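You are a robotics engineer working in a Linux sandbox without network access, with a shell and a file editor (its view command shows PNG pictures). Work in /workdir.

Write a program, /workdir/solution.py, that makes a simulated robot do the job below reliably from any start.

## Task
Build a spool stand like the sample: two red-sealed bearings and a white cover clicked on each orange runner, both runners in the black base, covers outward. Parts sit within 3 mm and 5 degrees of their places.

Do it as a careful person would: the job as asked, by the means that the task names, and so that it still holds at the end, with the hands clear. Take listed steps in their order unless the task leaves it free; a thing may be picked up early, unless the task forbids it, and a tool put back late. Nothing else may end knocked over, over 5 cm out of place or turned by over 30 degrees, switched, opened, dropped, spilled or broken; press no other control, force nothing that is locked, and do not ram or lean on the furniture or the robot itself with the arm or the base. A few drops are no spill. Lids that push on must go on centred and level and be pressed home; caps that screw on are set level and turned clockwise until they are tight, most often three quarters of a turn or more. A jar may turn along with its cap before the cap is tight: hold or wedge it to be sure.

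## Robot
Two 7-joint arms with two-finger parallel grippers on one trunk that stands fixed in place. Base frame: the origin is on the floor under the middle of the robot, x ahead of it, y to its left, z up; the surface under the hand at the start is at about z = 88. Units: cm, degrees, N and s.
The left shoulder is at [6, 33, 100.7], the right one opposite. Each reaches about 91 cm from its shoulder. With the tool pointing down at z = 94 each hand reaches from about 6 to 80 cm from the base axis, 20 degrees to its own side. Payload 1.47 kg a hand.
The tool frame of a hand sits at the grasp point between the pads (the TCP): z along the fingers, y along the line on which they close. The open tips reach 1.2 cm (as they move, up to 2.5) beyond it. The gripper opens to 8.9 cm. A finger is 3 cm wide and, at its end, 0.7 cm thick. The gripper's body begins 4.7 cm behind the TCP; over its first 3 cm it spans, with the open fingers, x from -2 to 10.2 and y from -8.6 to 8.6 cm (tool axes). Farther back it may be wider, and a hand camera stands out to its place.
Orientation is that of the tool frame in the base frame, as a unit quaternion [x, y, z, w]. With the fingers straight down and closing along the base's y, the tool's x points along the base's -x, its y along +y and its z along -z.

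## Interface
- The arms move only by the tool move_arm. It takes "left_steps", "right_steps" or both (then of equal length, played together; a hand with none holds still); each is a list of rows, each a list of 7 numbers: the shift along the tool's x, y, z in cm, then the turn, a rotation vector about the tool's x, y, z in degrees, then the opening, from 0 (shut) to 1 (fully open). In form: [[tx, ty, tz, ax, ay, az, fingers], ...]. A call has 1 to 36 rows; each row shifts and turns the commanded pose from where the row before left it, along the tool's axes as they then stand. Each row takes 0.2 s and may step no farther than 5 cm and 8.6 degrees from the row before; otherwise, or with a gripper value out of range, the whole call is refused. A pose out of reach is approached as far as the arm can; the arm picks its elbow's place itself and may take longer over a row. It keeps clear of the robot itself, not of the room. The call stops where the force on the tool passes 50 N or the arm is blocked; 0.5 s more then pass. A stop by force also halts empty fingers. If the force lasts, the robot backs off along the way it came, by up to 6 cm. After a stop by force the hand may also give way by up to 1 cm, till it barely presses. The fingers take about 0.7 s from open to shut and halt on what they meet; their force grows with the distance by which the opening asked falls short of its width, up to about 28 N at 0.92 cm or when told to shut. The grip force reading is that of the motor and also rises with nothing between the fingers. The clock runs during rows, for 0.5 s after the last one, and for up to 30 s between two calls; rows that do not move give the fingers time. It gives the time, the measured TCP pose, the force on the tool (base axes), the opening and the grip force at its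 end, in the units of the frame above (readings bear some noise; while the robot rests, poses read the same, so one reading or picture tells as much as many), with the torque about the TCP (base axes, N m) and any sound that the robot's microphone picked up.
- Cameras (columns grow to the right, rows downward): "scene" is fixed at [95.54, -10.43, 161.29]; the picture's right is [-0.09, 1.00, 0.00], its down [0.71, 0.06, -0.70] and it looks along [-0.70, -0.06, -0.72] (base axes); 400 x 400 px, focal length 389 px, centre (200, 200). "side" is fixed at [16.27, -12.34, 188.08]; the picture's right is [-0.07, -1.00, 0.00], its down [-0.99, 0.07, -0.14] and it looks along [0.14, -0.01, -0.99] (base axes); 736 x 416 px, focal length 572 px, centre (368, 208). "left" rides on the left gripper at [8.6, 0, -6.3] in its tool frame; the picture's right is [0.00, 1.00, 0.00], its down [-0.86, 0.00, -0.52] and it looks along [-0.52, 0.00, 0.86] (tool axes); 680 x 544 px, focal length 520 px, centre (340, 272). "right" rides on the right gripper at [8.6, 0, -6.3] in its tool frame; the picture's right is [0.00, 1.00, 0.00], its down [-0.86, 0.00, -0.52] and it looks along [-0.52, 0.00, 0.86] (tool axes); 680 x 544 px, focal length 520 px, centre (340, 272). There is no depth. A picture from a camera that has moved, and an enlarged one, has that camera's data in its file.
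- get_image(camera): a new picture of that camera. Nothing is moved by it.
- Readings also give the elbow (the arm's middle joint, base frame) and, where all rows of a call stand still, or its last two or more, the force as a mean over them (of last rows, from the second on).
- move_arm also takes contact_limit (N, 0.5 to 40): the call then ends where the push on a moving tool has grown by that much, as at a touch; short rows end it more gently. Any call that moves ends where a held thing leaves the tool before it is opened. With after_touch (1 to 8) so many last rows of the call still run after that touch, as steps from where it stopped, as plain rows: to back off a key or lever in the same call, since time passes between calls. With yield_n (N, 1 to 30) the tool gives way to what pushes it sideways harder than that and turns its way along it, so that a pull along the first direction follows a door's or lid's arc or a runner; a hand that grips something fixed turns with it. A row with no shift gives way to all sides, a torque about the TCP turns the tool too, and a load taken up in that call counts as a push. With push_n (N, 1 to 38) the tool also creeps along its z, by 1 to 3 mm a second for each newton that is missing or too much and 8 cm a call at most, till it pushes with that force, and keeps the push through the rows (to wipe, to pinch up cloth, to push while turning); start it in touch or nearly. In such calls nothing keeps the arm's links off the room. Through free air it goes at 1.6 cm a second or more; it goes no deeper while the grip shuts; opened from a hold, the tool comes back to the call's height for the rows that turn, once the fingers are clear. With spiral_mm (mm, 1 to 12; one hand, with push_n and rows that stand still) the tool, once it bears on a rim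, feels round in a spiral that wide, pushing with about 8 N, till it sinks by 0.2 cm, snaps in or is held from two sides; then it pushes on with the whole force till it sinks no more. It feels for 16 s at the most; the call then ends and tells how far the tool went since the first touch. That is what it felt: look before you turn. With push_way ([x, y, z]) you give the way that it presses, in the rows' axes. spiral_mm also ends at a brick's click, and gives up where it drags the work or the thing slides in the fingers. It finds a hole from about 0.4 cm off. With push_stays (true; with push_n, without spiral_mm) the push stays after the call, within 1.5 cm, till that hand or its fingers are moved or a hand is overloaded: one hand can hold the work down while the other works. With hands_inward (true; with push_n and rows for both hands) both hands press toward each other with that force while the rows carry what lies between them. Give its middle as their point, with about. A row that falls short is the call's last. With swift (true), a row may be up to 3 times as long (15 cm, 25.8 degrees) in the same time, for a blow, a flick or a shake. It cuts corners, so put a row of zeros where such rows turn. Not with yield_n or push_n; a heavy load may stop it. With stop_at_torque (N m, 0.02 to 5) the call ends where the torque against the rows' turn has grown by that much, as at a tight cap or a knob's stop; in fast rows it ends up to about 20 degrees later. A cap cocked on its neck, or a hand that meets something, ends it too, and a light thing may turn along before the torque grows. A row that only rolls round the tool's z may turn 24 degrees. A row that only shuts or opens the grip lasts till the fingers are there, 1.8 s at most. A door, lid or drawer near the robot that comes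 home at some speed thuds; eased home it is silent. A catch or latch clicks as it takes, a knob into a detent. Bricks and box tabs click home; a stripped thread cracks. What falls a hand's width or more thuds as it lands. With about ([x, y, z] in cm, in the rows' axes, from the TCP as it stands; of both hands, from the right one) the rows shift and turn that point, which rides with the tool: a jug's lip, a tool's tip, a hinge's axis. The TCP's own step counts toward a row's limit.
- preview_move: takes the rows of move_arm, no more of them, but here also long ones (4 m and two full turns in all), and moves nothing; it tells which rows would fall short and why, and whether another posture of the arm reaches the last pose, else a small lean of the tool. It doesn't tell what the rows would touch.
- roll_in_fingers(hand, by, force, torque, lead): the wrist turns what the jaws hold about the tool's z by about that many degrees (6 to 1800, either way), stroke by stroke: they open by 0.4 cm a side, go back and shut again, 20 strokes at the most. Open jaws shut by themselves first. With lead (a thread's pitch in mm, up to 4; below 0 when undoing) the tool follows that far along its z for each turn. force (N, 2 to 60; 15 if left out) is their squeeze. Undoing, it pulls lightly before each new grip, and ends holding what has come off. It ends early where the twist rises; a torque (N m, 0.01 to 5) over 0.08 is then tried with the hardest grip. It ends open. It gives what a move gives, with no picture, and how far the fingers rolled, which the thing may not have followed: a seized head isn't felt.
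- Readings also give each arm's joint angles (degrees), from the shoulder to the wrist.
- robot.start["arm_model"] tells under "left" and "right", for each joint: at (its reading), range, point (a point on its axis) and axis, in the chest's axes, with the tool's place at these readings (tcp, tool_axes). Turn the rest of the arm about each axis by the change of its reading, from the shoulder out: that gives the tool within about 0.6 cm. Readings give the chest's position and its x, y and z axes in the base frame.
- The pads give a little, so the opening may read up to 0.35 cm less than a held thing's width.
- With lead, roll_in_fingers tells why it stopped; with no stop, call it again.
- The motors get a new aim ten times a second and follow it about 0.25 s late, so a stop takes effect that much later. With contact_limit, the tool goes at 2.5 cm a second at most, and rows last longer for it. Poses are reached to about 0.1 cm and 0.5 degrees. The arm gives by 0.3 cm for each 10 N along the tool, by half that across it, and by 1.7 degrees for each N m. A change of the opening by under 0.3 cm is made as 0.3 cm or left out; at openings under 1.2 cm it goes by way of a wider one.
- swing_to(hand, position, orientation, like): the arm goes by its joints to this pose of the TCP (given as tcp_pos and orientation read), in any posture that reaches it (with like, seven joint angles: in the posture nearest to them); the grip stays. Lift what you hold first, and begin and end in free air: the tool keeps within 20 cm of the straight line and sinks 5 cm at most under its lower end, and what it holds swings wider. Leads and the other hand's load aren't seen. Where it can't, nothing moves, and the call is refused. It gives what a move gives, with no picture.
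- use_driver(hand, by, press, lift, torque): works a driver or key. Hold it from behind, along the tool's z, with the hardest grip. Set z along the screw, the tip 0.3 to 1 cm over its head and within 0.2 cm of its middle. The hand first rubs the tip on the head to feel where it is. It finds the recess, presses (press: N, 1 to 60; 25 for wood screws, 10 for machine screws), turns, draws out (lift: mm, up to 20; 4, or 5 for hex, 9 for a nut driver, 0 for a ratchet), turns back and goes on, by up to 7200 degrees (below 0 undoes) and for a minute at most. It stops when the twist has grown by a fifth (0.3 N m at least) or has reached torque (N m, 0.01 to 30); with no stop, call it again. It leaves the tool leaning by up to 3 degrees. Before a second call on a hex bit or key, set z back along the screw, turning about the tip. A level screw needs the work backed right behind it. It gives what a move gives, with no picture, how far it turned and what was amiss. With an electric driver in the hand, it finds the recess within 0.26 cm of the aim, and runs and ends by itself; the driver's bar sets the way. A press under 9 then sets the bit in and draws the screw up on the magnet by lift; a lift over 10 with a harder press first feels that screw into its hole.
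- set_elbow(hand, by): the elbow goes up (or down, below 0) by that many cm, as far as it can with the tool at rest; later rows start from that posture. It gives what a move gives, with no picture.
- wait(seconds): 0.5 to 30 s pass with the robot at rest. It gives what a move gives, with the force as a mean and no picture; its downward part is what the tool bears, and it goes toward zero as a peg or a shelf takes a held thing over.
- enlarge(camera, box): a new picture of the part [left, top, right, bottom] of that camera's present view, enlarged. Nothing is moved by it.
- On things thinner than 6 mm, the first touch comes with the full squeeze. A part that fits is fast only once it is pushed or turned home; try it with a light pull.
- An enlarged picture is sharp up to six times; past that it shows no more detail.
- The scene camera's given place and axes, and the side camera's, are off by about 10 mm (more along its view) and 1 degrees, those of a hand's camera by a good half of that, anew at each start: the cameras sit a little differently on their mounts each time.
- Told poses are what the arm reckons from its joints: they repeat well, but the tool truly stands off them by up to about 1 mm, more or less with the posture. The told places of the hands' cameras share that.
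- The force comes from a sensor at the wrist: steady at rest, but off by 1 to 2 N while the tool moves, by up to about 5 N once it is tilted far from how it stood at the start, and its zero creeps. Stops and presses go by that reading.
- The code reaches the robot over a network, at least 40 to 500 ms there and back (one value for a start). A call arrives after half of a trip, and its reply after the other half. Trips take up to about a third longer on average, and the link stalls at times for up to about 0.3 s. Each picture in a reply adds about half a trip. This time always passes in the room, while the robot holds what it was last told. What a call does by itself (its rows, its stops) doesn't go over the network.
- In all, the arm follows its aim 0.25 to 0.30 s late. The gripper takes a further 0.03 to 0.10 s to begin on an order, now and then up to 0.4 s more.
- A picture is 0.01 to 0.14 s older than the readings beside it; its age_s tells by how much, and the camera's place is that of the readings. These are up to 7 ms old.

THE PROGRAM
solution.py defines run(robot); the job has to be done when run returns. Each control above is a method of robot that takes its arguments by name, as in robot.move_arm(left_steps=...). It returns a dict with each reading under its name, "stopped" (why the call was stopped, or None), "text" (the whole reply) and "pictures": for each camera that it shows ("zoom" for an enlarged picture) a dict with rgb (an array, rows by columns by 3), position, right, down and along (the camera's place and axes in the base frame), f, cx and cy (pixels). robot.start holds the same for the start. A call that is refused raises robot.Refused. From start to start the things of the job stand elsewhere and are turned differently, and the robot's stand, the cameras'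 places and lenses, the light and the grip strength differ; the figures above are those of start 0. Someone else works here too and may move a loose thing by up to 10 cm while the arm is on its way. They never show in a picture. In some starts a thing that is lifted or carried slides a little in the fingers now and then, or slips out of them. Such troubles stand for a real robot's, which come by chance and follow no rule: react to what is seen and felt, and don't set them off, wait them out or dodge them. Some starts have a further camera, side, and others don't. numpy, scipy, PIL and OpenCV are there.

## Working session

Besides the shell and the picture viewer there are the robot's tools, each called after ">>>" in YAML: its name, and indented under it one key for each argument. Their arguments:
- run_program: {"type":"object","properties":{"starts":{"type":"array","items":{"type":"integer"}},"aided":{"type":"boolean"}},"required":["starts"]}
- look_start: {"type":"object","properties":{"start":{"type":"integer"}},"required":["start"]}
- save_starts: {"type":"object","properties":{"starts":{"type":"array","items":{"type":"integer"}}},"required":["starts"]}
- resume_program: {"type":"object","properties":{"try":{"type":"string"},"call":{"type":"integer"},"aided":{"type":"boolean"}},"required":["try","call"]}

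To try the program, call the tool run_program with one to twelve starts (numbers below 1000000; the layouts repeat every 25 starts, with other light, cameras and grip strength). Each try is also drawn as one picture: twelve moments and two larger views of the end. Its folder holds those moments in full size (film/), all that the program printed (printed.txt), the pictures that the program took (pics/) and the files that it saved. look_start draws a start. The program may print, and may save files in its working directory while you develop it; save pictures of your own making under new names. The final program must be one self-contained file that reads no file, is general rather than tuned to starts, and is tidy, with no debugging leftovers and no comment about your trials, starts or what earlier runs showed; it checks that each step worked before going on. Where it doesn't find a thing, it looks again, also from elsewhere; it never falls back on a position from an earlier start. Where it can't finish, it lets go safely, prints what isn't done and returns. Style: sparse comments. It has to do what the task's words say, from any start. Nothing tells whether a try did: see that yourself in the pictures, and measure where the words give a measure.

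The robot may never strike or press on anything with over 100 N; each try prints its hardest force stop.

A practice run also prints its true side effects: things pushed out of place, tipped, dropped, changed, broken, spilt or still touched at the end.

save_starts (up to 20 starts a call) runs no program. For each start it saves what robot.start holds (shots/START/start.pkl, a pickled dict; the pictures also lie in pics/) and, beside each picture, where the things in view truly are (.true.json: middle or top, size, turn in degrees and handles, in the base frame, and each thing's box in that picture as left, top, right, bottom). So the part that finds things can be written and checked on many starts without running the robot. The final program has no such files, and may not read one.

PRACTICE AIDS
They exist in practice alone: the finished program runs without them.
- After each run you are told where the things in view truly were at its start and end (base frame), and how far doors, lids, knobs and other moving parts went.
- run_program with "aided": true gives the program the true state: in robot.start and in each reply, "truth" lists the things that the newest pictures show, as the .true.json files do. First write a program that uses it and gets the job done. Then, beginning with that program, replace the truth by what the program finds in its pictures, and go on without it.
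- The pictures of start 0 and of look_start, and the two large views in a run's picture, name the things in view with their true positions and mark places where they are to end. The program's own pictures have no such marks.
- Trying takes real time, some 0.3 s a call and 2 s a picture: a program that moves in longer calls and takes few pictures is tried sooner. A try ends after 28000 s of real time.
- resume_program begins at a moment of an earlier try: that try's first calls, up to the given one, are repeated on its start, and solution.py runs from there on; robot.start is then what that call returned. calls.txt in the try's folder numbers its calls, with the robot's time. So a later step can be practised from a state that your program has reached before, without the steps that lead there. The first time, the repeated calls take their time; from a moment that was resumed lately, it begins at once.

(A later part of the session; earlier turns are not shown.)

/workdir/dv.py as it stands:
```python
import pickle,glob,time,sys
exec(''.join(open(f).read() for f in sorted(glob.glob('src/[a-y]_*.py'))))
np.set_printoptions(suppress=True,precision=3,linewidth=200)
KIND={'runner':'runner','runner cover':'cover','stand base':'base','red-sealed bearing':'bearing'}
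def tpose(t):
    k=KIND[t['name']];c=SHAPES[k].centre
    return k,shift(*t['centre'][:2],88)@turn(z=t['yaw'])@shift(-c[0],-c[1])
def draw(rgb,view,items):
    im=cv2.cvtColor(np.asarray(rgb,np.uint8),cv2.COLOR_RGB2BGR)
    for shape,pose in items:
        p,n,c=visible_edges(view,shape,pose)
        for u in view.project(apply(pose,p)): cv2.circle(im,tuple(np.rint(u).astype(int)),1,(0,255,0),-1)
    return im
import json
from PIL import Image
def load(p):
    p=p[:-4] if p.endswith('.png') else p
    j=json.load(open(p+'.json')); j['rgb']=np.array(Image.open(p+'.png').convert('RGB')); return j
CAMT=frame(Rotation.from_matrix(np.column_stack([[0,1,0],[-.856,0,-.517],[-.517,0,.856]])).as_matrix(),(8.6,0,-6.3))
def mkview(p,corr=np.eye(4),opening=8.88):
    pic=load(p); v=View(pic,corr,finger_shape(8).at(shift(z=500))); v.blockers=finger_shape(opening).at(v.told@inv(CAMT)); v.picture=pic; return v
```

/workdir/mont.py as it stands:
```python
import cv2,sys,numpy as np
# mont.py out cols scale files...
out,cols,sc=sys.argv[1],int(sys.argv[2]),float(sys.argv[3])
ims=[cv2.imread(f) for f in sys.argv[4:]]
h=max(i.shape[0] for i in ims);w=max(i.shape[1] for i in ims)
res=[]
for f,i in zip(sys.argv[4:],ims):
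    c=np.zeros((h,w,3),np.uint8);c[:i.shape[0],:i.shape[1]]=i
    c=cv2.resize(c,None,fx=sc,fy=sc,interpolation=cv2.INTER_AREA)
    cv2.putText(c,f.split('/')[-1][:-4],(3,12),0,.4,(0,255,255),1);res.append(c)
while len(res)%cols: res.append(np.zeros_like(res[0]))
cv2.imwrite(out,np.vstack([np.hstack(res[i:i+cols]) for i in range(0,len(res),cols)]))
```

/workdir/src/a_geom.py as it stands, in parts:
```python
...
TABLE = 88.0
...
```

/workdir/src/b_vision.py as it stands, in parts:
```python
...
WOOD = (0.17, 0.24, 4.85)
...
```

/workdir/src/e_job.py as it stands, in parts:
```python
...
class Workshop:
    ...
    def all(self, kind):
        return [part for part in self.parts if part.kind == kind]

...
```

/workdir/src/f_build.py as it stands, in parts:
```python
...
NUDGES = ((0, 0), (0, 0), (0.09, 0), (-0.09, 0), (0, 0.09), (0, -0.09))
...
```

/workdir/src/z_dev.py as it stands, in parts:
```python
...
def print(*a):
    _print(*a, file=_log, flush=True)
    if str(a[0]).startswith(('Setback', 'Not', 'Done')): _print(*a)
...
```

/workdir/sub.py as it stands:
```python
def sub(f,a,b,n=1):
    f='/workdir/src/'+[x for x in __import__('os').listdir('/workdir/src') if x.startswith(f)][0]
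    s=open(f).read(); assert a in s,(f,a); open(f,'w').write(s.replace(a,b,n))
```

```bash
cd /workdir && cat src/z_dev.py; cat t11.py; ls runs/018_start1016 runs/018_start1016/pics | head -60; cat runs/018_start1016/printed.txt | cut -c1-200
```

```text
# ---- development hooks
import pickle, time, sys, traceback
np.set_printoptions(suppress=True, precision=2, linewidth=200)
_log = open('log.txt', 'w'); _views = []; _fits = []; _print = print
def print(*a):
    _print(*a, file=_log, flush=True)
    if str(a[0]).startswith(('Setback', 'Not', 'Done')): _print(*a)
def _f(T): return f"({T[0,3]:.2f},{T[1,3]:.2f},{T[2,3]:.2f} y{heading(T[:3,0]):.1f} t{angle_between(T[:3,2],UP):.1f})"
def _d(a):
    if isinstance(a, Arm): return a.side[0].upper()
    if isinstance(a, Part): return a.kind + _f(a.pose)
    if isinstance(a, Grip): return f'grip(w{a.width:.2f} lean{a.lean} x{a.tool[0,3]:.1f})'
    if isinstance(a, np.ndarray) and a.shape == (4, 4): return _f(a)
    return a if isinstance(a, str) else ''
_call = Link.__call__; _n = [0]; _over = [-99]; _chains = {}
def _c(self, control, **k):
    r = _call(self, control, **k); _n[0] += 1
    if control in ('move_arm', 'swing_to', 'set_elbow'):
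        for h in ('left', 'right'):
            if h + '_steps' in k or k.get('hand') == h:
                ex = {a: v for a, v in r.items() if not a.startswith(('left', 'right', 'chest', 'stopped')) and a not in ('text', 'pictures', 'truth', 'time', 'stops so far')}
                st = r['stopped'] or ''
                st = 'TOUCH' if 'as much as was asked' in st else st[:130]
                T = frame(Rotation.from_quat(r[h+'_orientation']).as_matrix(), r[h+'_tcp_pos']); j = r[h+'_joint angles']
                _over[0] = max(_over[0], _chains[h].overhang(np.array(j)) if h == 'right' else -99)
                if any('leant' in a or 'touch' in a for a in ex): _print('LEANT', _n[0], ex)
                print(f"      #{_n[0]} {r['time']} {control[:5]} {h[0]} {_f(T)} F{r[h+'_wrist_force']} w{r[h+'_grip_width']} j7={j[6]:.0f} e{r[h+'_elbow'][1]:.0f},{r[h+'_elbow'][2]:.0f}", k.get('contact_limit', k.get('push_n', '')), st, ex or '')
                if not r['stopped'] and any(w in r['text'] for w in ('short', 'commanded')): print('      TEXT', [l[:260] for l in r['text'].split('\n') if 'short' in l or 'commanded' in l or 'reach' in l])
    if 'truth' in r and r['truth'] and control in ('get_image',): _truth[0] = r['truth']
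    return r
_truth = [None]
Link.__call__ = _c
def _wrap(cls, name):
    fn = getattr(cls, name)
    def w(self, *a, **k):
        print('>', name, *[_d(x) for x in a]); out = fn(self, *a, **k)
        if name in ('calibrate',): print('  cam', a[0].correction[:3, 3], rotvec(a[0].correction), 'table', round(a[0].table, 3))
        if name == 'take_stock': print('  edge', self.floor.edge, *[_d(p) for p in self.parts]); cv2.imwrite('floor.png', np.uint8(np.minimum(self.relief().heights * 16, 255))[::-1, ::-1])
        return out
    setattr(cls, name, w)
for _m in 'take_stock calibrate pick put_down drag search mount click_cover find put_aside hand_over place_base stand_up bring_near turn_over straighten free_ends'.split():
    if hasattr(Builder, _m): _wrap(Builder, _m)
_view = Workshop.view
def _v(self, arm, *a, **k):
    v = _view(self, arm, *a, **k); v.n = _n[0]; return v
Workshop.view = _v
_best = best_fit
def best_fit(view, shape, guesses, *a, **k):
    fit = _best(view, shape, guesses, *a, **k); who = sys._getframe(1).f_code.co_name
    if who != 'detect' and hasattr(view, 'n'):
        d = inv(guesses[0]) @ fit.pose
        print(f'    fit#{view.n} {who} {_f(fit.pose)} d{d[:3,3]}{rotvec(d)} s{fit.score:.2f} n{fit.count}')
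        im = cv2.cvtColor(np.asarray(view.picture['rgb'], np.uint8), cv2.COLOR_RGB2BGR)
        for u in view.project(apply(fit.pose, visible_edges(view, shape, fit.pose)[0])): cv2.circle(im, tuple(int(x) for x in np.rint(u)), 1, (255, 0, 0), -1)
        if fit.count:
            for u in fit.targets: cv2.circle(im, tuple(int(x) for x in np.rint(u)), 1, (0, 255, 0), -1)
        cv2.imwrite(f'fit{view.n:04d}.jpg', im, [1, 88])
        _fits.append(dict(n=view.n, who=who, pic={**view.picture, 'rgb': cv2.imencode('.png', np.asarray(view.picture['rgb'], np.uint8))[1]}, pose=view.pose, wood=view.wood, blockers=(view.blockers.solids,), shape=(shape.solids, shape.marks), guesses=guesses, a=a, k=k, out=fit.pose))
    return fit
_sits = Builder.sits
def _s(self, view, holder, seat, item):
    out = _sits(self, view, holder, seat, item); print('    sits', seat, out, *_last); _last.clear(); return out
Builder.sits = _s
_last = []; _init = Fit.__init__
def _i(self, view, shape, guess, *a, **k):
    _init(self, view, shape, guess, *a, **k)
    if sys._getframe(1).f_code.co_name == 'sits':
        d = inv(guess) @ self.pose; _last.append(f's{self.score:.2f} n{self.count} d{apply(d, shape.centre) - shape.centre}{norm(rotvec(d)):.1f}')
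Fit.__init__ = _i
def _judge(truth):
    T = truth['things'] if isinstance(truth, dict) else truth
    by = lambda n: [t for t in T if t['name'] == n]
    if not by('stand base'): return _print('JUDGE no base')
    b = by('stand base')[0]; B = inv(shift(*b['centre'][:2], 88) @ turn(z=b['yaw'])); out = []
    for n, want in (('runner', (0, 2.05, 2.77)), ('runner cover', (0, 3.1, 3.34)), ('red-sealed bearing', (4.215, 2.15, 4.45))):
        out.append([round(float(norm(abs(apply(B, t['centre'])) - want)), 2) for t in by(n)])
    _print('JUDGE', out)
import os
_start = int(os.getcwd().split('start')[-1]) if 'start' in os.getcwd() else 0
_rng = np.random.default_rng(_start); _held = {}
_drops = {'fastened': 1 + _start % 9, 'cover': int(_rng.integers(1, 8)), 'bearing': int(_rng.integers(1, 14)), 'runner': int(_rng.integers(1, 5)), 'base': int(_rng.integers(1, 5))} if 1000 <= _start < 2000 else {}
_move = Arm.move
def _m(self, *a, **k):
    out = _move(self, *a, **k)
    if self.load:
        key = 'fastened' if self.load.fastened else self.load.kind
        _held[key] = _held.get(key, 0) + 1
        if _held[key] == _drops.get(key):
            print('FORCED', key, _d(self.load)); o = self.asked_opening
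            self.set_opening(self.opening + 1.5); self.set_opening(o); self.check_load()
    return out
Arm.move = _m
_run = run
def run(robot):
    _chains.update(right=Chain(robot.start, 'right'), left=Chain(robot.start, 'left'))
    try:
        _run(robot)
        r = robot.get_image(camera='scene')
        if 'truth' in r: _judge(r['truth'])
    except Exception: print('Not: crash', traceback.format_exc()[-900:])
    finally: pickle.dump(_fits[-60:], open('fits.pkl', 'wb')); _print('calls', _n[0], 'cpu', round(time.process_time()), 'overhang', round(_over[0], 1))
from dv import *
import types,re
for run in sorted(glob.glob('runs/01[56]_*')):
    for side in ('left','right'):
        ps=sorted(glob.glob(f'{run}/pics/*_{side}.png'))[3:8]
        if len(ps)<5: continue
        arm=types.SimpleNamespace(table=88.03,correction=None)
        ok=Workshop.solve_camera(None,arm,[mkview(p) for p in ps])
        print(run[5:],side[0],ok,None if arm.correction is None else (arm.correction[:3,3].round(2),rotvec(arm.correction).round(2)),flush=True)
runs/018_start1016:
calls.txt
film
film.png
fits.pkl
floor.png
log.txt
pics
printed.txt
solution.py

runs/018_start1016/pics:
000_left.json
000_left.png
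000_right.json
000_right.png
000_scene.json
000_scene.png
000_side.json
000_side.png
011_right.json
011_right.png
013_right.json
013_right.png
017_left.json
017_left.png
019_left.json
019_left.png
030_left.json
030_left.png
033_left.json
033_left.png
036_left.json
036_left.png
038_left.json
038_left.png
041_left.json
041_left.png
044_left.json
044_left.png
046_left.json
046_left.png
049_left.json
049_left.png
051_left.json
051_left.png
054_left.json
054_left.png
057_scene.json
057_scene.png
Not finished, as the left camera could not be calibrated: nothing has been assembled.
JUDGE [[23.29, 20.61], [23.46, 11.33], [7.47, 12.76, 16.64, 18.51]]
calls 43 cpu 13 overhang -0.7
```

```bash
cd /workdir && grep -v '#' runs/018_start1016/log.txt | cut -c1-400; cd runs/018_start1016/pics && python3 ../../../mont.py ../../../v/m.png 4 0.55 017_left.png 019_left.png 030_left.png 033_left.png 036_left.png 038_left.png 041_left.png 044_left.png 046_left.png 049_left.png 051_left.png 054_left.png
```

```text
> take_stock
  edge 27.25 base(55.89,-5.64,88.00 y-177.1 t0.0) cover(38.96,-26.78,88.00 y-92.1 t0.0) cover(50.79,-16.91,88.00 y122.5 t0.0) bearing(33.72,-10.68,88.00 y-0.0 t0.0) bearing(39.51,-7.25,88.00 y0.0 t0.0) bearing(38.29,-17.27,88.00 y-0.0 t0.0) bearing(45.16,-3.28,88.00 y0.0 t0.0)
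> take_stock
  edge 27.0 base(55.05,-5.29,88.00 y-177.0 t0.0) cover(38.96,-26.78,88.00 y-92.1 t0.0) cover(50.30,-16.71,88.00 y122.4 t0.0) bearing(33.72,-10.68,88.00 y-0.0 t0.0) bearing(39.51,-7.25,88.00 y0.0 t0.0) bearing(38.29,-17.27,88.00 y-0.0 t0.0) bearing(45.16,-3.28,88.00 y0.0 t0.0)
> calibrate L
Not finished, as the left camera could not be calibrated: nothing has been assembled.
```

View /workdir/v/m.png

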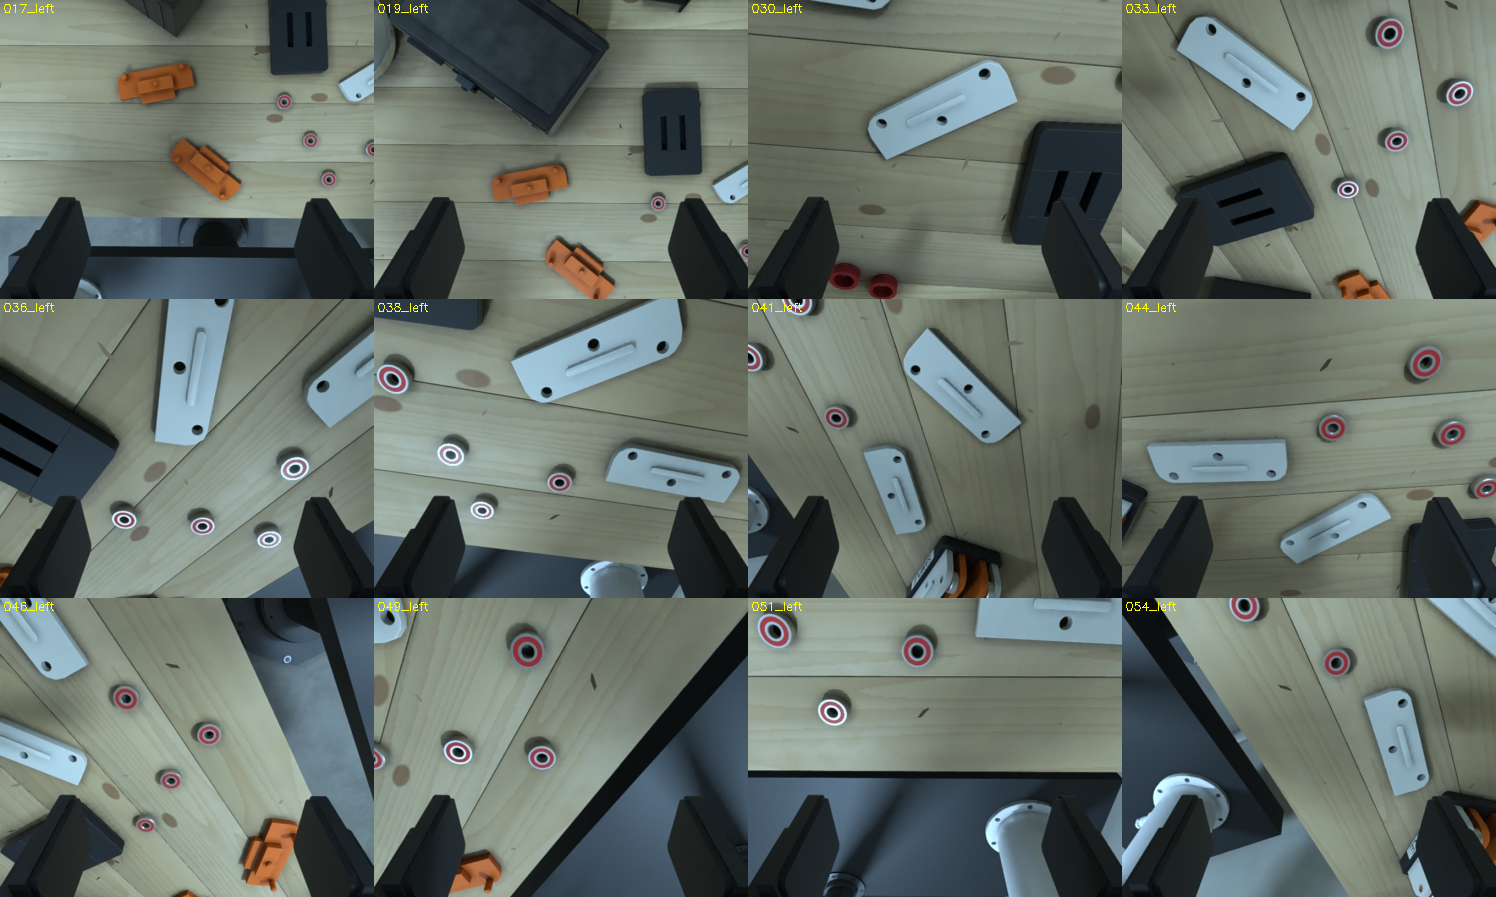

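```bash
cd /workdir && cat dv.py; cat > t13.py <<'E'
from dv import *
import glob
from PIL import Image
rows=[]
for d in sorted(glob.glob('runs/01[5-8]_*'))+sorted(glob.glob('shots/*')):
    for side in ('left','right'):
        ps=sorted(glob.glob(f'{d}/pics/*_{side}.png'))
        if len(ps)<3: continue
        rgb=np.asarray(Image.open(ps[2]).convert('RGB'),np.float32)+6
        t=np.dstack([np.log(rgb[...,0]/rgb[...,1]),np.log(rgb[...,1]/rgb[...,2]),np.log(rgb[...,1])])[::3,::3].reshape(-1,3)
        sel=(t[:,0]+t[:,1]>0.1)&(t[:,2]>4.3)
        m=np.median(t[sel],0)
        v=mkview(ps[2])
        rows.append((m,v.wood,d[5:],side))
a=np.array([r[0] for r in rows])
print(len(a),a.min(0),a.max(0),a.mean(0),a.std(0))
for r in rows:
    if abs(r[0]-r[1])[:2].max()>0.015: print(r)
E
python3 t13.py
```

```text
import pickle,glob,time,sys
exec(''.join(open(f).read() for f in sorted(glob.glob('src/[a-y]_*.py'))))
np.set_printoptions(suppress=True,precision=3,linewidth=200)
KIND={'runner':'runner','runner cover':'cover','stand base':'base','red-sealed bearing':'bearing'}
def tpose(t):
    k=KIND[t['name']];c=SHAPES[k].centre
    return k,shift(*t['centre'][:2],88)@turn(z=t['yaw'])@shift(-c[0],-c[1])
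def draw(rgb,view,items):
    im=cv2.cvtColor(np.asarray(rgb,np.uint8),cv2.COLOR_RGB2BGR)
    for shape,pose in items:
        p,n,c=visible_edges(view,shape,pose)
        for u in view.project(apply(pose,p)): cv2.circle(im,tuple(np.rint(u).astype(int)),1,(0,255,0),-1)
    return im
import json
from PIL import Image
def load(p):
    p=p[:-4] if p.endswith('.png') else p
    j=json.load(open(p+'.json')); j['rgb']=np.array(Image.open(p+'.png').convert('RGB')); return j
CAMT=frame(Rotation.from_matrix(np.column_stack([[0,1,0],[-.856,0,-.517],[-.517,0,.856]])).as_matrix(),(8.6,0,-6.3))
def mkview(p,corr=np.eye(4),opening=8.88):
    pic=load(p); v=View(pic,corr,finger_shape(8).at(shift(z=500))); v.blockers=finger_shape(opening).at(v.told@inv(CAMT)); v.picture=pic; return v
68 [0.076 0.151 4.605] [0.436 0.383 5.017] [0.166 0.239 4.84 ] [0.047 0.044 0.092]
(array([0.436, 0.383, 4.605], dtype=float32), array([0.17, 0.24, 4.85], dtype=float32), '018_start1016', 'left')
```

```bash
cd /workdir && cat > t13.py <<'E'
from dv import *
def tones(p):
    rgb=cv2.GaussianBlur(np.asarray(Image.open(p).convert('RGB'),np.float32),(0,0),0.8)+6
    return np.dstack([np.log(rgb[...,0]/rgb[...,1]),np.log(rgb[...,1]/rgb[...,2]),np.log(rgb[...,1])])[::3,::3].reshape(-1,3)
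def mode(t):
    t=t[t[:,2]>4.3]
    H,a,b=np.histogram2d(t[:,0],t[:,1],bins=(np.arange(-.3,.6,.01),np.arange(-.2,.7,.01)))
    H=ndimage.gaussian_filter(H,3); i,j=np.unravel_index(H.argmax(),H.shape)
    sel=(abs(t[:,0]-a[i])<.1)&(abs(t[:,1]-b[j])<.12)
    return np.median(t[sel],0),sel.sum()/41314
for p in sorted(glob.glob('runs/018_start1016/pics/*[tt].png')): 
    t=tones(p); print(p[-13:],*mode(t),mkview(p).wood)
A=[]
for d in sorted(glob.glob('shots/*'))+sorted(glob.glob('runs/01[5-8]_*')):
    for side in ('left','right'):
        for p in sorted(glob.glob(f'{d}/pics/*_{side}.png'))[:3]:
            m,s=mode(tones(p)); A.append([*m,s])
            if s<0.25 or abs(m-mkview(p).wood)[:2].max()>0.02: print(p,m,round(s,2),mkview(p).wood)
A=np.array(A);print(A.min(0),A.max(0),A.mean(0),A.std(0))
E
python3 t13.py
```

```text
/000_left.png [-0.069  0.111  5.011] 0.6643510674347679 [0.17 0.24 4.85]
000_right.png [0.141 0.23  4.896] 0.7408626615675074 [0.141 0.229 4.887]
011_right.png [0.143 0.228 4.83 ] 0.5949315002178438 [0.142 0.228 4.815]
013_right.png [0.142 0.225 4.803] 0.7545868228687612 [0.142 0.225 4.786]
/017_left.png [-0.066  0.111  5.015] 0.6073243936680061 [0.17 0.24 4.85]
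/019_left.png [-0.067  0.106  4.934] 0.6314566490777944 [0.17 0.24 4.85]
/030_left.png [-0.058  0.123  4.811] 0.7095899695018638 [0.17 0.24 4.85]
/033_left.png [-0.068  0.106  4.97 ] 0.7052815026383308 [0.17 0.24 4.85]
/036_left.png [-0.073  0.092  4.954] 0.6442368204482742 [0.17 0.24 4.85]
/038_left.png [-0.069  0.097  4.945] 0.6234206322312049 [0.17 0.24 4.85]
/041_left.png [-0.058  0.124  4.787] 0.7061770828290652 [0.17 0.24 4.85]
/044_left.png [-0.06   0.123  4.856] 0.760032918623227 [0.17 0.24 4.85]
/046_left.png [-0.066  0.111  5.076] 0.5671443094350583 [0.17 0.24 4.85]
/049_left.png [-0.073  0.099  5.021] 0.5906714430943506 [0.17 0.24 4.85]
/051_left.png [-0.069  0.099  4.984] 0.5018637749915283 [0.17 0.24 4.85]
/054_left.png [-0.061  0.118  4.931] 0.505083022704168 [0.17 0.24 4.85]
runs/016_start1008/pics/000_right.png [0.197 0.327 4.719] 0.42 [0.181 0.306 4.466]
runs/018_start1016/pics/000_left.png [-0.069  0.111  5.011] 0.66 [0.17 0.24 4.85]
runs/018_start1016/pics/017_left.png [-0.066  0.111  5.015] 0.61 [0.17 0.24 4.85]
runs/018_start1016/pics/019_left.png [-0.067  0.106  4.934] 0.63 [0.17 0.24 4.85]
runs/018_start1021/pics/017_left.png [0.136 0.124 4.613] 0.32 [0.197 0.213 4.381]
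runs/018_start1021/pics/000_right.png [0.273 0.343 4.864] 0.42 [0.238 0.25  4.604]
runs/018_start1021/pics/011_right.png [0.154 0.144 4.642] 0.33 [0.196 0.2   4.403]
runs/018_start1021/pics/013_right.png [0.267 0.338 4.924] 0.51 [0.25  0.313 4.784]
[-0.069  0.106  4.532  0.321] [0.273 0.343 5.163 0.776] [0.162 0.239 4.861 0.593] [0.042 0.043 0.11  0.102]
```

```bash
cd /workdir && cat sub.py && python3 - <<'E'
from sub import sub
sub('b',"WOOD = (0.17, 0.24, 4.85)\n","")
sub('b',"blockers, wood=WOOD):","blockers, wood=None):")
sub('b',"""        woody = (abs(tones[..., 0] - 0.19) < 0.13) & (abs(tones[..., 1] - 0.28) < 0.14)
        self.wood = np.median(tones[woody][::7], 0) if woody.mean() > 0.12 else np.float32(wood)
""","""        self.wood = wood_tone(tones[::3, ::3].reshape(-1, 3), wood)
""")
sub('b',"class View(Camera):",'''def wood_tone(tones, expected):
    """The table's colour in this picture; with none expected, the table has to fill most of it."""
    if expected is None:
        expected = np.median(tones[tones[:, 2] > np.percentile(tones[:, 2], 90) - 0.7], 0)
    woody = np.all(abs(tones - expected)[:, :2] < (0.13, 0.14), 1)
    return np.median(tones[woody], 0) if woody.mean() > 0.12 else expected


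class View(Camera):''')
sub('c',"np.eye(4), WOOD, TABLE","np.eye(4), None, TABLE")
E
cat > t13.py <<'E'
from dv import *
def old(p):
    rgb=cv2.GaussianBlur(np.asarray(Image.open(p).convert('RGB'),np.float32),(0,0),0.8)+6
    t=np.dstack([np.log(rgb[...,0]/rgb[...,1]),np.log(rgb[...,1]/rgb[...,2]),np.log(rgb[...,1])])
    w=(abs(t[...,0]-.19)<.13)&(abs(t[...,1]-.28)<.14)
    return np.median(t[w],0) if w.any() else 0
for d in sorted(glob.glob('shots/*'))+sorted(glob.glob('runs/01[5-8]_*')):
    for side in ('left','right'):
        for p in sorted(glob.glob(f'{d}/pics/*_{side}.png'))[:3]:
            a,b=old(p),mkview(p).wood
            if (abs(a-b)>(0.01,0.01,0.05)).any(): print(p,a,b)
E
python3 t13.py; grep -n "Setback\|FORCED\|^> " runs/018_start1015/log.txt | cut -c1-130 | sed -n 1,75p
```

```text
def sub(f,a,b,n=1):
    f='/workdir/src/'+[x for x in __import__('os').listdir('/workdir/src') if x.startswith(f)][0]
    s=open(f).read(); assert a in s,(f,a); open(f,'w').write(s.replace(a,b,n))
shots/10/pics/000_left.png [0.176 0.241 4.66 ] [0.17  0.237 4.568]
shots/10/pics/000_right.png [0.203 0.24  4.592] [0.194 0.231 4.47 ]
shots/13/pics/000_left.png [0.164 0.235 4.756] [0.158 0.227 4.675]
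shots/13/pics/000_right.png [0.174 0.233 4.659] [0.166 0.223 4.56 ]
shots/15/pics/000_left.png [0.136 0.199 4.854] [0.128 0.191 4.775]
shots/15/pics/000_right.png [0.086 0.168 4.704] [0.076 0.152 4.629]
shots/20/pics/000_left.png [0.186 0.209 4.807] [0.181 0.204 4.753]
shots/20/pics/000_right.png [0.182 0.217 4.59 ] [0.174 0.208 4.464]
shots/21/pics/000_left.png [0.192 0.216 4.748] [0.188 0.211 4.687]
shots/21/pics/000_right.png [0.169 0.207 4.745] [0.16  0.193 4.508]
shots/22/pics/000_left.png [0.172 0.24  4.841] [0.168 0.235 4.781]
shots/22/pics/000_right.png [0.171 0.224 4.806] [0.166 0.219 4.733]
shots/23/pics/000_left.png [0.166 0.197 4.862] [0.16  0.188 4.783]
shots/23/pics/000_right.png [0.122 0.193 4.647] [0.112 0.173 4.565]
shots/24/pics/000_right.png [0.22  0.264 4.632] [0.214 0.257 4.574]
shots/3/pics/000_right.png [0.155 0.243 4.812] [0.147 0.232 4.707]
shots/7/pics/000_right.png [0.174 0.26  4.707] [0.165 0.25  4.633]
shots/8/pics/000_left.png [0.172 0.25  4.938] [0.167 0.24  4.872]
shots/8/pics/000_right.png [0.169 0.259 4.888] [0.161 0.245 4.753]
runs/015_start13/pics/000_left.png [0.164 0.235 4.756] [0.158 0.227 4.675]
runs/015_start13/pics/000_right.png [0.174 0.233 4.659] [0.166 0.223 4.56 ]
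runs/015_start13/pics/006_right.png [0.17  0.231 4.832] [0.163 0.222 4.738]
runs/015_start15/pics/000_left.png [0.136 0.199 4.854] [0.128 0.191 4.775]
runs/015_start15/pics/000_right.png [0.086 0.168 4.704] [0.076 0.152 4.629]
runs/015_start15/pics/008_right.png [0.083 0.162 4.68 ] [0.075 0.15  4.708]
runs/015_start20/pics/000_left.png [0.186 0.209 4.807] [0.181 0.204 4.753]
runs/015_start20/pics/000_right.png [0.182 0.217 4.59 ] [0.174 0.208 4.464]
runs/015_start20/pics/006_right.png [0.181 0.22  4.602] [0.177 0.215 4.552]
runs/015_start22/pics/000_left.png [0.172 0.24  4.841] [0.168 0.235 4.781]
runs/015_start22/pics/000_right.png [0.171 0.224 4.806] [0.166 0.219 4.733]
runs/015_start23/pics/000_left.png [0.166 0.197 4.862] [0.16  0.188 4.783]
runs/015_start23/pics/000_right.png [0.122 0.193 4.647] [0.112 0.173 4.565]
runs/015_start24/pics/000_right.png [0.22  0.264 4.632] [0.214 0.257 4.574]
runs/016_start1001/pics/000_right.png [0.215 0.271 4.487] [0.212 0.266 4.434]
runs/016_start1003/pics/000_left.png [0.126 0.21  4.855] [0.121 0.205 4.798]
runs/016_start1003/pics/000_right.png [0.185 0.26  4.72 ] [0.177 0.251 4.638]
runs/016_start1003/pics/006_right.png [0.182 0.256 4.911] [0.176 0.25  4.855]
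runs/016_start1005/pics/000_left.png [0.128 0.228 4.994] [0.124 0.222 4.943]
runs/016_start1005/pics/000_right.png [0.166 0.252 4.88 ] [0.157 0.242 4.762]
runs/016_start1008/pics/000_right.png [0.181 0.306 4.466] [0.191 0.32  4.577]
runs/016_start1008/pics/006_right.png [0.181 0.309 4.709] [0.188 0.32  4.779]
runs/016_start1010/pics/000_left.png [0.118 0.233 4.894] [0.113 0.228 4.84 ]
runs/016_start1010/pics/000_right.png [0.172 0.237 4.775] [0.159 0.219 4.58 ]
runs/018_start1011/pics/000_left.png [0.11  0.175 4.899] [0.101 0.163 4.794]
runs/018_start1011/pics/015_left.png [0.11  0.173 4.749] [0.103 0.161 4.751]
runs/018_start1011/pics/000_right.png [0.128 0.204 4.818] [0.121 0.193 4.707]
runs/018_start1011/pics/006_right.png [0.128 0.205 4.831] [0.123 0.197 4.761]
runs/018_start1012/pics/000_left.png [0.135 0.204 4.901] [0.13  0.195 4.849]
runs/018_start1012/pics/000_right.png [0.156 0.197 4.814] [0.145 0.181 4.709]
runs/018_start1013/pics/000_left.png [0.134 0.254 4.782] [0.13  0.249 4.732]
runs/018_start1013/pics/000_right.png [0.117 0.22  4.706] [0.111 0.211 4.634]
runs/018_start1013/pics/006_right.png [0.114 0.218 4.75 ] [0.11  0.213 4.697]
runs/018_start1015/pics/000_right.png [0.134 0.215 4.868] [0.128 0.205 4.772]
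runs/018_start1016/pics/000_left.png [0.176 0.223 4.622] [-0.07   0.109  4.995]
runs/018_start1016/pics/017_left.png [0.185 0.219 4.424] [-0.067  0.109  4.996]
runs/018_start1016/pics/019_left.png [0.2   0.21  4.609] [-0.07   0.103  4.908]
runs/018_start1020/pics/000_right.png [0.177 0.271 4.726] [0.172 0.265 4.658]
runs/018_start1021/pics/000_left.png [0.241 0.315 4.653] [0.25  0.324 4.732]
runs/018_start1021/pics/017_left.png [0.197 0.213 4.381] [0.181 0.191 4.452]
runs/018_start1021/pics/000_right.png [0.238 0.25  4.605] [0.263 0.333 4.678]
runs/018_start1021/pics/011_right.png [0.196 0.201 4.403] [0.171 0.165 4.304]
runs/018_start1021/pics/013_right.png [0.25  0.313 4.784] [0.258 0.327 4.829]
1:> take_stock
12:> take_stock
14:> calibrate L
27:> calibrate R
42:> take_stock
44:> pick R bearing(57.13,-9.50,88.00 y0.0 t0.0) grip(w2.20 lean0 x0.0)
52:> mount R runner(50.41,-1.36,88.00 y116.3 t0.0) axle 1 
62:FORCED bearing bearing(49.64,-6.47,90.47 y46.2 t0.1)
65:Setback: a bearing slipped out of the right hand.
67:> find bearing(49.64,-6.47,88.00 y46.2 t0.0)
71:> pick R bearing(51.45,-20.53,88.00 y0.0 t0.0) grip(w2.20 lean0 x0.0)
79:> mount R runner(50.42,-1.39,88.06 y116.2 t0.0) axle 2 
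97:> pick R cover(48.69,-33.17,88.00 y-102.5 t0.0) grip(w3.68 lean0 x0.0)
106:> mount R runner(50.38,-1.29,88.09 y116.2 t0.0) cover 
115:FORCED cover cover(50.35,-1.38,91.21 y116.5 t0.1)
118:Setback: a cover slipped out of the right hand.
120:> find cover(48.71,-2.19,88.00 y116.1 t0.0)
124:> click_cover runner(50.35,-1.35,88.07 y116.3 t0.0)
138:> pick R bearing(65.60,-7.13,88.00 y0.0 t0.0) grip(w2.20 lean0 x0.0)
146:> mount R runner(58.30,0.48,88.00 y-87.0 t0.0) axle 1 
164:> pick R bearing(66.65,-31.17,88.00 y0.0 t0.0) grip(w2.20 lean0 x0.0)
175:> mount R runner(58.38,0.41,88.09 y-87.0 t0.0) axle 2 
194:> pick R cover(59.04,-32.56,88.00 y-93.1 t0.0) grip(w3.68 lean0 x-0.0)
203:> mount R runner(58.38,0.55,88.06 y-86.9 t0.0) cover 
220:> search R runner(58.46,0.48,88.07 y-87.0 t0.0)
230:Setback: a runner cannot be found.
231:> put_aside R
232:> put_down R (49.70,-12.70,88.16 y-134.9 t0.0)
238:> find runner(58.46,0.48,88.07 y-87.0 t0.0)
239:> search L runner(58.46,0.48,88.07 y-87.0 t0.0)
247:Setback: a runner cannot be found.
248:> find bearing(61.63,-3.57,88.92 y-87.0 t0.0)
250:> search R bearing(61.63,-3.57,88.92 y-87.0 t0.0)
259:Setback: a bearing cannot be found.
260:> find bearing(61.63,-3.57,88.92 y-87.0 t0.0)
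261:> search R bearing(61.63,-3.57,88.92 y-87.0 t0.0)
269:Setback: a bearing cannot be found.
270:> find bearing(61.63,-3.57,88.92 y-87.0 t0.0)
271:> search R bearing(61.63,-3.57,88.92 y-87.0 t0.0)
279:Setback: a bearing cannot be found.
280:> find bearing(61.63,-3.57,88.92 y-87.0 t0.0)
281:> search R bearing(61.63,-3.57,88.92 y-87.0 t0.0)
289:Setback: a bearing cannot be found.
290:> find bearing(61.63,-3.57,88.92 y-87.0 t0.0)
291:> search R bearing(61.63,-3.57,88.92 y-87.0 t0.0)
299:Setback: a bearing cannot be found.
300:> find bearing(61.63,-3.57,88.92 y-87.0 t0.0)
301:> search R bearing(61.63,-3.57,88.92 y-87.0 t0.0)
309:Setback: a bearing cannot be found.
310:> find bearing(61.63,-3.57,88.92 y-87.0 t0.0)
311:> search R bearing(61.63,-3.57,88.92 y-87.0 t0.0)
319:Setback: a bearing cannot be found.
320:> find bearing(61.63,-3.57,88.92 y-87.0 t0.0)
321:> search R bearing(61.63,-3.57,88.92 y-87.0 t0.0)
329:Setback: a bearing cannot be found.
```

```bash
cd /workdir && sed -n '203,232p' runs/018_start1015/log.txt | cut -c1-170; ls runs/018_start1015/*.jpg | tail -8
```

```text
> mount R runner(58.38,0.55,88.06 y-86.9 t0.0) cover 
      #168 280.4 move_ r (60.88,-32.55,93.98 y87.1 t179.7) F[-0.5, 0.2, -0.1] w3.69 j7=-99 e-26,126   
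      #169 283.6 move_ r (52.55,1.73,100.17 y92.8 t179.8) F[-0.5, 0.3, 0.0] w3.69 j7=-67 e-19,125   
    fit#170 sight (58.46,0.48,88.07 y-87.0 t0.0) d[0.07 0.08 0.01][ 0.    0.   -0.11] s0.97 n367
    sits axle 1 True s1.00 n99 d[-0.02 -0.03  0.07]0.6
    sits axle 2 True s1.00 n80 d[-0.01 -0.01  0.01]0.4
    fit#171 <genexpr> (50.70,1.63,97.67 y-87.0 t0.2) d[ 0.01 -0.02 -0.04][-0.3   0.09  0.28] s0.90 n217
    fit#171 <genexpr> (50.70,1.63,97.67 y-87.0 t0.2) d[ 0.01 -0.02 -0.04][-0.3   0.09  0.28] s0.90 n217
      #172 285.9 move_ r (60.42,0.60,93.67 y92.8 t179.8) F[-0.4, 0.2, 0.0] w3.69 j7=-73 e-16,120   
    fit#173 <genexpr> (58.53,0.58,91.20 y-87.0 t0.3) d[-0.09 -0.04  0.03][ 0.28  0.2  -0.06] s0.97 n232
    fit#173 <genexpr> (58.53,0.58,91.20 y-87.0 t0.3) d[-0.09 -0.04  0.03][ 0.28  0.2  -0.06] s0.97 n232
      #174 287.3 move_ r (60.35,0.49,93.01 y92.8 t179.8) F[-0.6, 0.3, 0.1] w3.69 j7=-74 e-17,120   
      #175 289.3 move_ r (60.47,0.48,92.58 y92.7 t179.7) F[-0.5, 0.1, -0.9] w3.69 j7=-73 e-16,120 8 TOUCH {'heard': 'snap'}
  gap 0.447
      #176 290.1 move_ r (60.36,0.47,95.13 y92.8 t179.7) F[-0.8, 0.5, -0.8] w3.69 j7=-73 e-17,121   
      #177 291.8 move_ r (52.60,1.80,100.24 y92.8 t179.6) F[-0.4, 0.3, -0.7] w3.69 j7=-65 e-20,125   
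    fit#178 sight (58.46,0.48,88.07 y-87.0 t0.0) d[0. 0. 0.][ 0.  0. -0.] s0.00 n0
> search R runner(58.46,0.48,88.07 y-87.0 t0.0)
      #179 295.6 move_ r (55.66,0.61,114.20 y0.1 t148.8) F[0.6, 0.7, -0.6] w3.69 j7=40 e-25,129   
      #181 297.8 move_ r (49.59,10.52,114.19 y0.1 t149.3) F[1.1, 0.6, -0.6] w3.69 j7=47 e-20,127   
      #183 300.6 move_ r (61.57,-9.47,114.24 y0.1 t149.0) F[0.7, 0.8, -0.6] w3.69 j7=27 e-27,129   
      #185 303.2 swing r (61.62,-9.44,114.24 y-0.3 t149.3) F[0.6, 0.7, -0.7] w3.69 j7=34 e-30,130   
      #186 305.2 move_ r (51.13,0.47,113.30 y0.8 t129.1) F[1.1, 1.1, -0.6] w3.69 j7=74 e-32,130   
      #188 307.6 move_ r (61.20,12.56,114.19 y-0.1 t148.5) F[0.6, 0.7, -0.6] w3.69 j7=51 e-18,121   
      #190 310.4 move_ r (49.49,-6.96,114.08 y-0.1 t148.8) F[0.8, 0.5, -1.0] w3.69 j7=44 e-33,130   
      #191 311.9 swing r (49.51,-6.89,114.14 y-0.1 t148.9) F[0.6, 0.5, -0.5] w3.69 j7=35 e-29,130   
      #192 313.5 move_ r (45.59,-13.50,114.13 y-0.1 t148.9) F[0.6, 0.7, -0.4] w3.69 j7=25 e-30,128   
Setback: a runner cannot be found.
> put_aside R
> put_down R (49.70,-12.70,88.16 y-134.9 t0.0)
runs/018_start1015/fit0150.jpg
runs/018_start1015/fit0152.jpg
runs/018_start1015/fit0159.jpg
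runs/018_start1015/fit0162.jpg
runs/018_start1015/fit0170.jpg
runs/018_start1015/fit0171.jpg
runs/018_start1015/fit0173.jpg
runs/018_start1015/fit0178.jpg
```

```bash
cd /workdir/runs/018_start1015 && ls pics | awk -F_ '$1>=215 && $1<=245' | grep png | tr '\n' ' '; python3 ../../mont.py ../../v/m.png 2 0.9 fit0170.jpg fit0173.jpg fit0178.jpg pics/$(ls pics | grep png | tail -12 | head -1)
```

```text
216_right.png 219_right.png 221_right.png 225_right.png 234_left.png 236_left.png 238_left.png 241_left.png 243_left.png 245_left.png 
```

View /workdir/v/m.png

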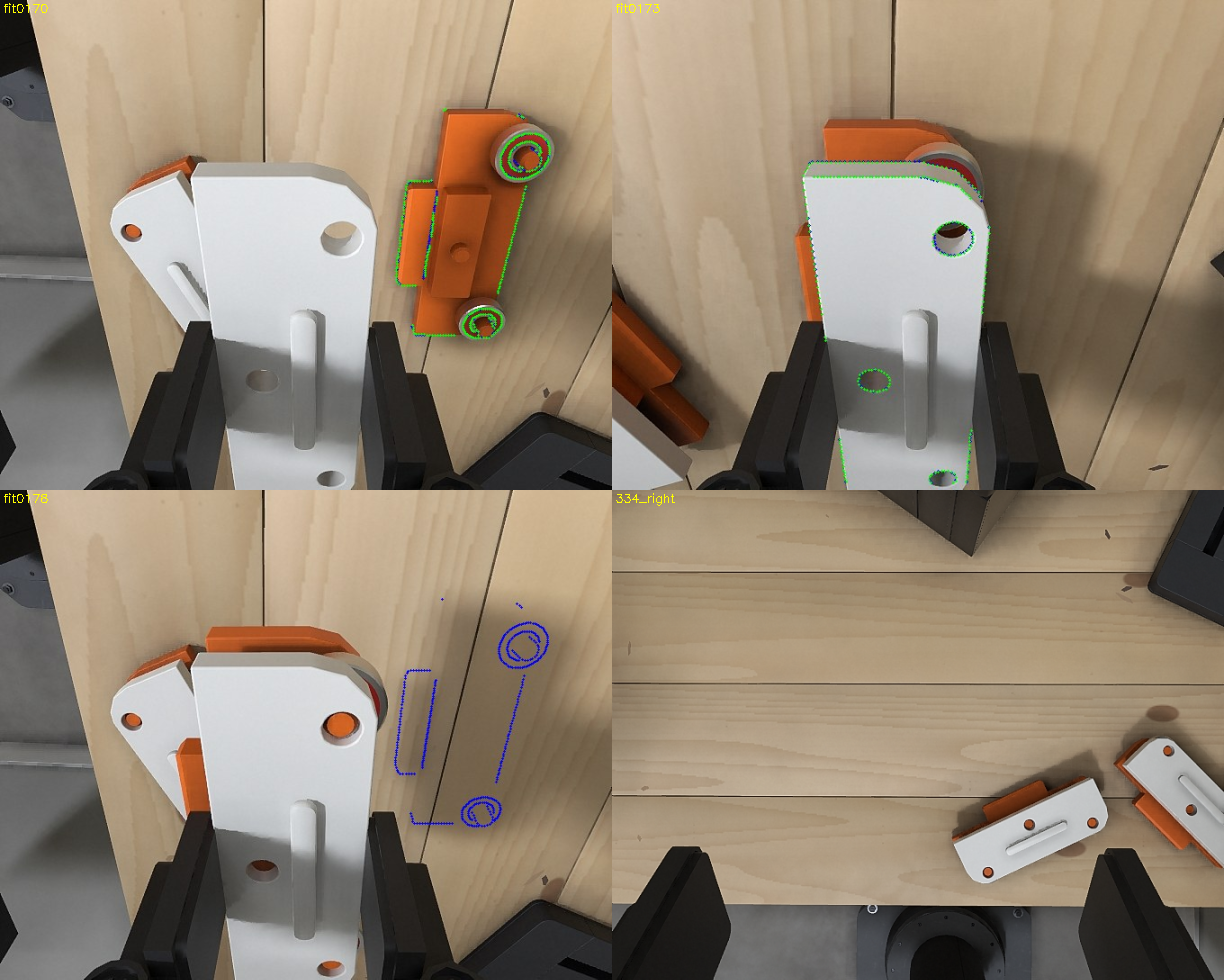

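```bash
cd /workdir && python3 - <<'E'
from sub import sub
sub('f',"""        for nudge in NUDGES:
            self.aim_at""","""        self.link.snapped = False
        for nudge in NUDGES:
            self.aim_at""")
sub('f',"if -0.3 < gap < engagement - 0.27:","if self.link.snapped or -0.3 < gap < engagement - 0.27:")
sub('f',"spin, self.link.snapped = 0, False","spin = 0")
E
grep -n "Setback\|FORCED\|^> \|edge" runs/018_start1021/log.txt | cut -c1-330 | awk 'NR<8{print} NR>=8{print substr($0,1,100)}' | sed -n 1,110p; grep -h "heard" runs/01[5-8]*/log.txt | grep -o "heard.*" | sort | uniq -c
```

```text
1:> take_stock
2:  edge 27.0 runner(63.82,8.25,88.00 y-79.3 t0.0) cover(57.82,-12.49,88.00 y-174.8 t0.0) cover(65.93,-22.36,88.00 y169.9 t0.0) runner(57.06,11.21,88.00 y81.2 t0.0) bearing(51.77,-6.36,88.00 y0.0 t0.0) bearing(53.62,-20.65,88.00 y-0.0 t0.0) bearing(64.02,-6.48,88.00 y-0.0 t0.0) bearing(67.68,-14.79,88.00 y-0.0 t0.0)
14:> take_stock
15:  edge 27.0 runner(56.48,10.73,88.00 y81.2 t0.0) runner(63.82,8.25,88.00 y-79.3 t0.0) cover(57.82,-12.49,88.00 y-174.8 t0.0) cover(66.10,-22.39,88.00 y170.0 t0.0) bearing(50.97,-6.69,88.00 y0.0 t0.0) bearing(68.84,-15.14,88.00 y0.0 t0.0) bearing(64.91,-6.42,88.00 y0.0 t0.0) bearing(54.10,-20.67,88.00 y-0.0 t0.0)
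16:> calibrate L
30:> calibrate R
45:> take_stock
46:  edge 27.0 runner(63.96,7.77,88.00 y-79.7 t0.0) runner(56.66,10.98,88.00 y80.7 t0.0) cover(57.69
56:> take_stock
57:  edge 23.0 runner(63.96,7.77,88.00 y-79.7 t0.0) runner(56.66,10.98,88.00 y80.7 t0.0) cover(57.69
64:> take_stock
65:  edge 23.0 runner(63.96,7.77,88.00 y-79.7 t0.0) base(81.22,-6.01,88.00 y103.9 t0.0) runner(56.66
66:> pick R runner(56.66,10.98,88.00 y80.7 t0.0) grip(w4.83 lean0 x0.0)
75:> put_down R (52.25,7.79,88.00 y80.7 t0.0)
77:FORCED runner runner(56.77,10.99,91.67 y81.2 t0.3)
80:Setback: a runner slipped out of the right hand.
81:> find runner(55.53,11.17,88.00 y81.2 t0.0)
82:> search L runner(55.53,11.17,88.00 y81.2 t0.0)
88:> pick L bearing(50.80,-6.28,88.00 y0.0 t0.0) grip(w2.20 lean0 x0.0)
96:> mount L runner(56.55,11.01,87.95 y85.7 t0.0) axle 1 
106:FORCED bearing bearing(53.26,7.00,90.29 y90.5 t0.0)
109:Setback: a bearing slipped out of the left hand.
111:> find bearing(53.26,6.99,88.00 y90.5 t0.0)
115:> search L bearing(53.26,6.99,88.00 y90.5 t0.0)
120:> pick L bearing(51.10,3.66,87.98 y-0.0 t0.0) grip(w2.20 lean0 x0.0)
128:> mount L runner(56.55,11.00,87.95 y85.3 t0.0) axle 1 
156:> pick R bearing(64.75,-6.01,88.00 y0.0 t0.0) grip(w2.20 lean0 x0.0)
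165:> mount R runner(56.62,10.86,87.99 y85.1 t0.0) axle 2 
183:> pick R cover(57.69,-12.43,88.00 y-174.8 t0.0) grip(w3.68 lean0 x-0.0)
192:> mount R runner(56.56,10.99,87.98 y85.5 t0.0) cover 
194:FORCED cover cover(57.58,-12.47,91.52 y-174.8 t0.1)
197:Setback: a cover slipped out of the right hand.
199:> find cover(57.76,-14.29,88.00 y-174.8 t0.0)
201:> search R cover(57.76,-14.29,88.00 y-174.8 t0.0)
206:> pick R cover(57.76,-13.16,87.99 y-176.5 t0.0) grip(w3.68 lean0 x-0.0)
215:> mount R runner(56.56,10.99,87.98 y85.5 t0.0) cover 
234:> click_cover runner(56.61,10.95,88.11 y85.3 t0.0)
248:> pick L runner(63.96,7.77,88.00 y-79.7 t0.0) grip(w4.83 lean0 x-0.0)
262:> put_down L (53.76,-2.23,88.00 y-79.7 t0.0)
264:Setback: a runner slipped out of the left hand.
266:> find runner(64.72,8.24,88.00 y-80.0 t0.0)
268:> search L runner(64.72,8.24,88.00 y-80.0 t0.0)
272:> turn_over runner(63.23,7.90,90.39 y100.8 t177.0)
273:> pick L runner(63.23,7.90,90.39 y100.8 t177.0) grip(w3.72 lean0 x4.2)
282:> hand_over L R (54.00,-4.00,95.50 y0.0 t135.0) (-0.70,4.85,0.40 y0.0 t90.0) 
301:> put_aside R
302:> put_down R (52.97,-6.00,88.78 y89.9 t50.0)
307:> find runner(52.97,-6.00,88.78 y89.9 t50.0)
309:> search R runner(52.97,-6.00,88.78 y89.9 t50.0)
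313:> straighten runner(53.34,-5.89,88.73 y89.4 t34.4)
314:> pick L runner(53.34,-5.89,88.73 y89.4 t34.4) grip(w4.35 lean0 x0.0)
324:> put_aside L
325:> put_down L (53.91,-5.12,88.00 y134.2 t0.0)
331:> find runner(53.91,-5.12,88.00 y134.2 t0.0)
332:> search R runner(53.91,-5.12,88.00 y134.2 t0.0)
338:> straighten runner(53.57,-5.35,88.67 y134.1 t34.2)
339:> pick L runner(53.57,-5.35,88.67 y134.1 t34.2) grip(w4.36 lean0 x0.0)
349:> put_aside L
350:> put_down L (53.92,-5.13,88.00 y133.6 t0.0)
357:> find runner(53.92,-5.13,88.00 y133.6 t0.0)
358:> search R runner(53.92,-5.13,88.00 y133.6 t0.0)
364:> straighten runner(53.67,-5.38,88.66 y133.6 t34.2)
365:> pick L runner(53.67,-5.38,88.66 y133.6 t34.2) grip(w4.36 lean0 x0.0)
375:> put_aside L
376:> put_down L (53.93,-5.14,88.00 y132.8 t0.0)
383:> find runner(53.93,-5.14,88.00 y132.8 t0.0)
384:> search R runner(53.93,-5.14,88.00 y132.8 t0.0)
390:> straighten runner(53.84,-5.17,88.67 y132.6 t34.0)
391:> pick L runner(53.84,-5.17,88.67 y132.6 t34.0) grip(w4.37 lean0 x0.0)
401:> put_aside L
402:> put_down L (53.94,-5.15,88.00 y132.2 t0.0)
409:> find runner(53.94,-5.15,88.00 y132.2 t0.0)
410:> search R runner(53.94,-5.15,88.00 y132.2 t0.0)
415:> straighten runner(53.69,-5.42,88.67 y132.4 t34.2)
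416:> pick L runner(53.69,-5.42,88.67 y132.4 t34.2) grip(w4.36 lean0 x0.0)
427:> put_aside L
428:> put_down L (53.94,-5.15,88.00 y132.0 t0.0)
431:Setback: a runner slipped out of the left hand.
432:> find runner(53.31,-5.80,88.00 y131.9 t0.0)
433:> search R runner(53.31,-5.80,88.00 y131.9 t0.0)
439:> straighten runner(53.95,-5.61,89.35 y107.1 t1.6)
440:> pick L runner(53.95,-5.61,89.35 y107.1 t1.6) grip(w4.85 lean0 x0.0)
450:> put_aside L
451:> put_down L (52.21,-5.64,88.00 y106.5 t0.0)
457:> find runner(52.21,-5.64,88.00 y106.5 t0.0)
458:> search R runner(52.21,-5.64,88.00 y106.5 t0.0)
463:> straighten runner(52.12,-5.67,89.39 y106.9 t1.7)
464:> pick L runner(52.12,-5.67,89.39 y106.9 t1.7) grip(w4.85 lean0 x0.0)
474:> put_aside L
475:> put_down L (51.60,-6.88,88.00 y151.8 t0.0)
481:> find runner(51.60,-6.88,88.00 y151.8 t0.0)
482:> search R runner(51.60,-6.88,88.00 y151.8 t0.0)
488:> straighten runner(51.11,-7.12,89.68 y152.4 t16.4)
489:> pick L runner(51.11,-7.12,89.68 y152.4 t16.4) grip(w4.84 lean0 x-0.2)
499:> put_aside L
500:> put_down L (50.62,-8.79,88.00 y-162.5 t0.0)
507:> find runner(50.62,-8.79,88.00 y-162.5 t0.0)
508:> search R runner(50.62,-8.79,88.00 y-162.5 t0.0)
513:> straighten runner(50.44,-8.39,88.52 y-162.1 t35.0)
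514:> pick R runner(50.44,-8.39,88.52 y-162.1 t35.0) grip(w4.33 lean0 x0.0)
523:> put_aside R
524:> put_down R (50.61,-8.80,88.00 y-162.2 t0.0)
531:> find runner(50.61,-8.80,88.00 y-162.2 t0.0)
533:> search R runner(50.61,-8.80,88.00 y-162.2 t0.0)
537:> straighten runner(50.78,-9.10,88.52 y-162.4 t35.1)
538:> pick R runner(50.78,-9.10,88.52 y-162.4 t35.1) grip(w4.32 lean0 x0.0)
547:> put_aside R
548:> put_down R (50.62,-8.79,88.00 y-162.6 t0.0)
555:> find runner(50.62,-8.79,88.00 y-162.6 t0.0)
557:> search R runner(50.62,-8.79,88.00 y-162.6 t0.0)
      2 heard': 'snap', 'stops so far': '1, the hardest at 50 N'}
     59 heard': 'snap'}
      7 heard': 'thud'}
```

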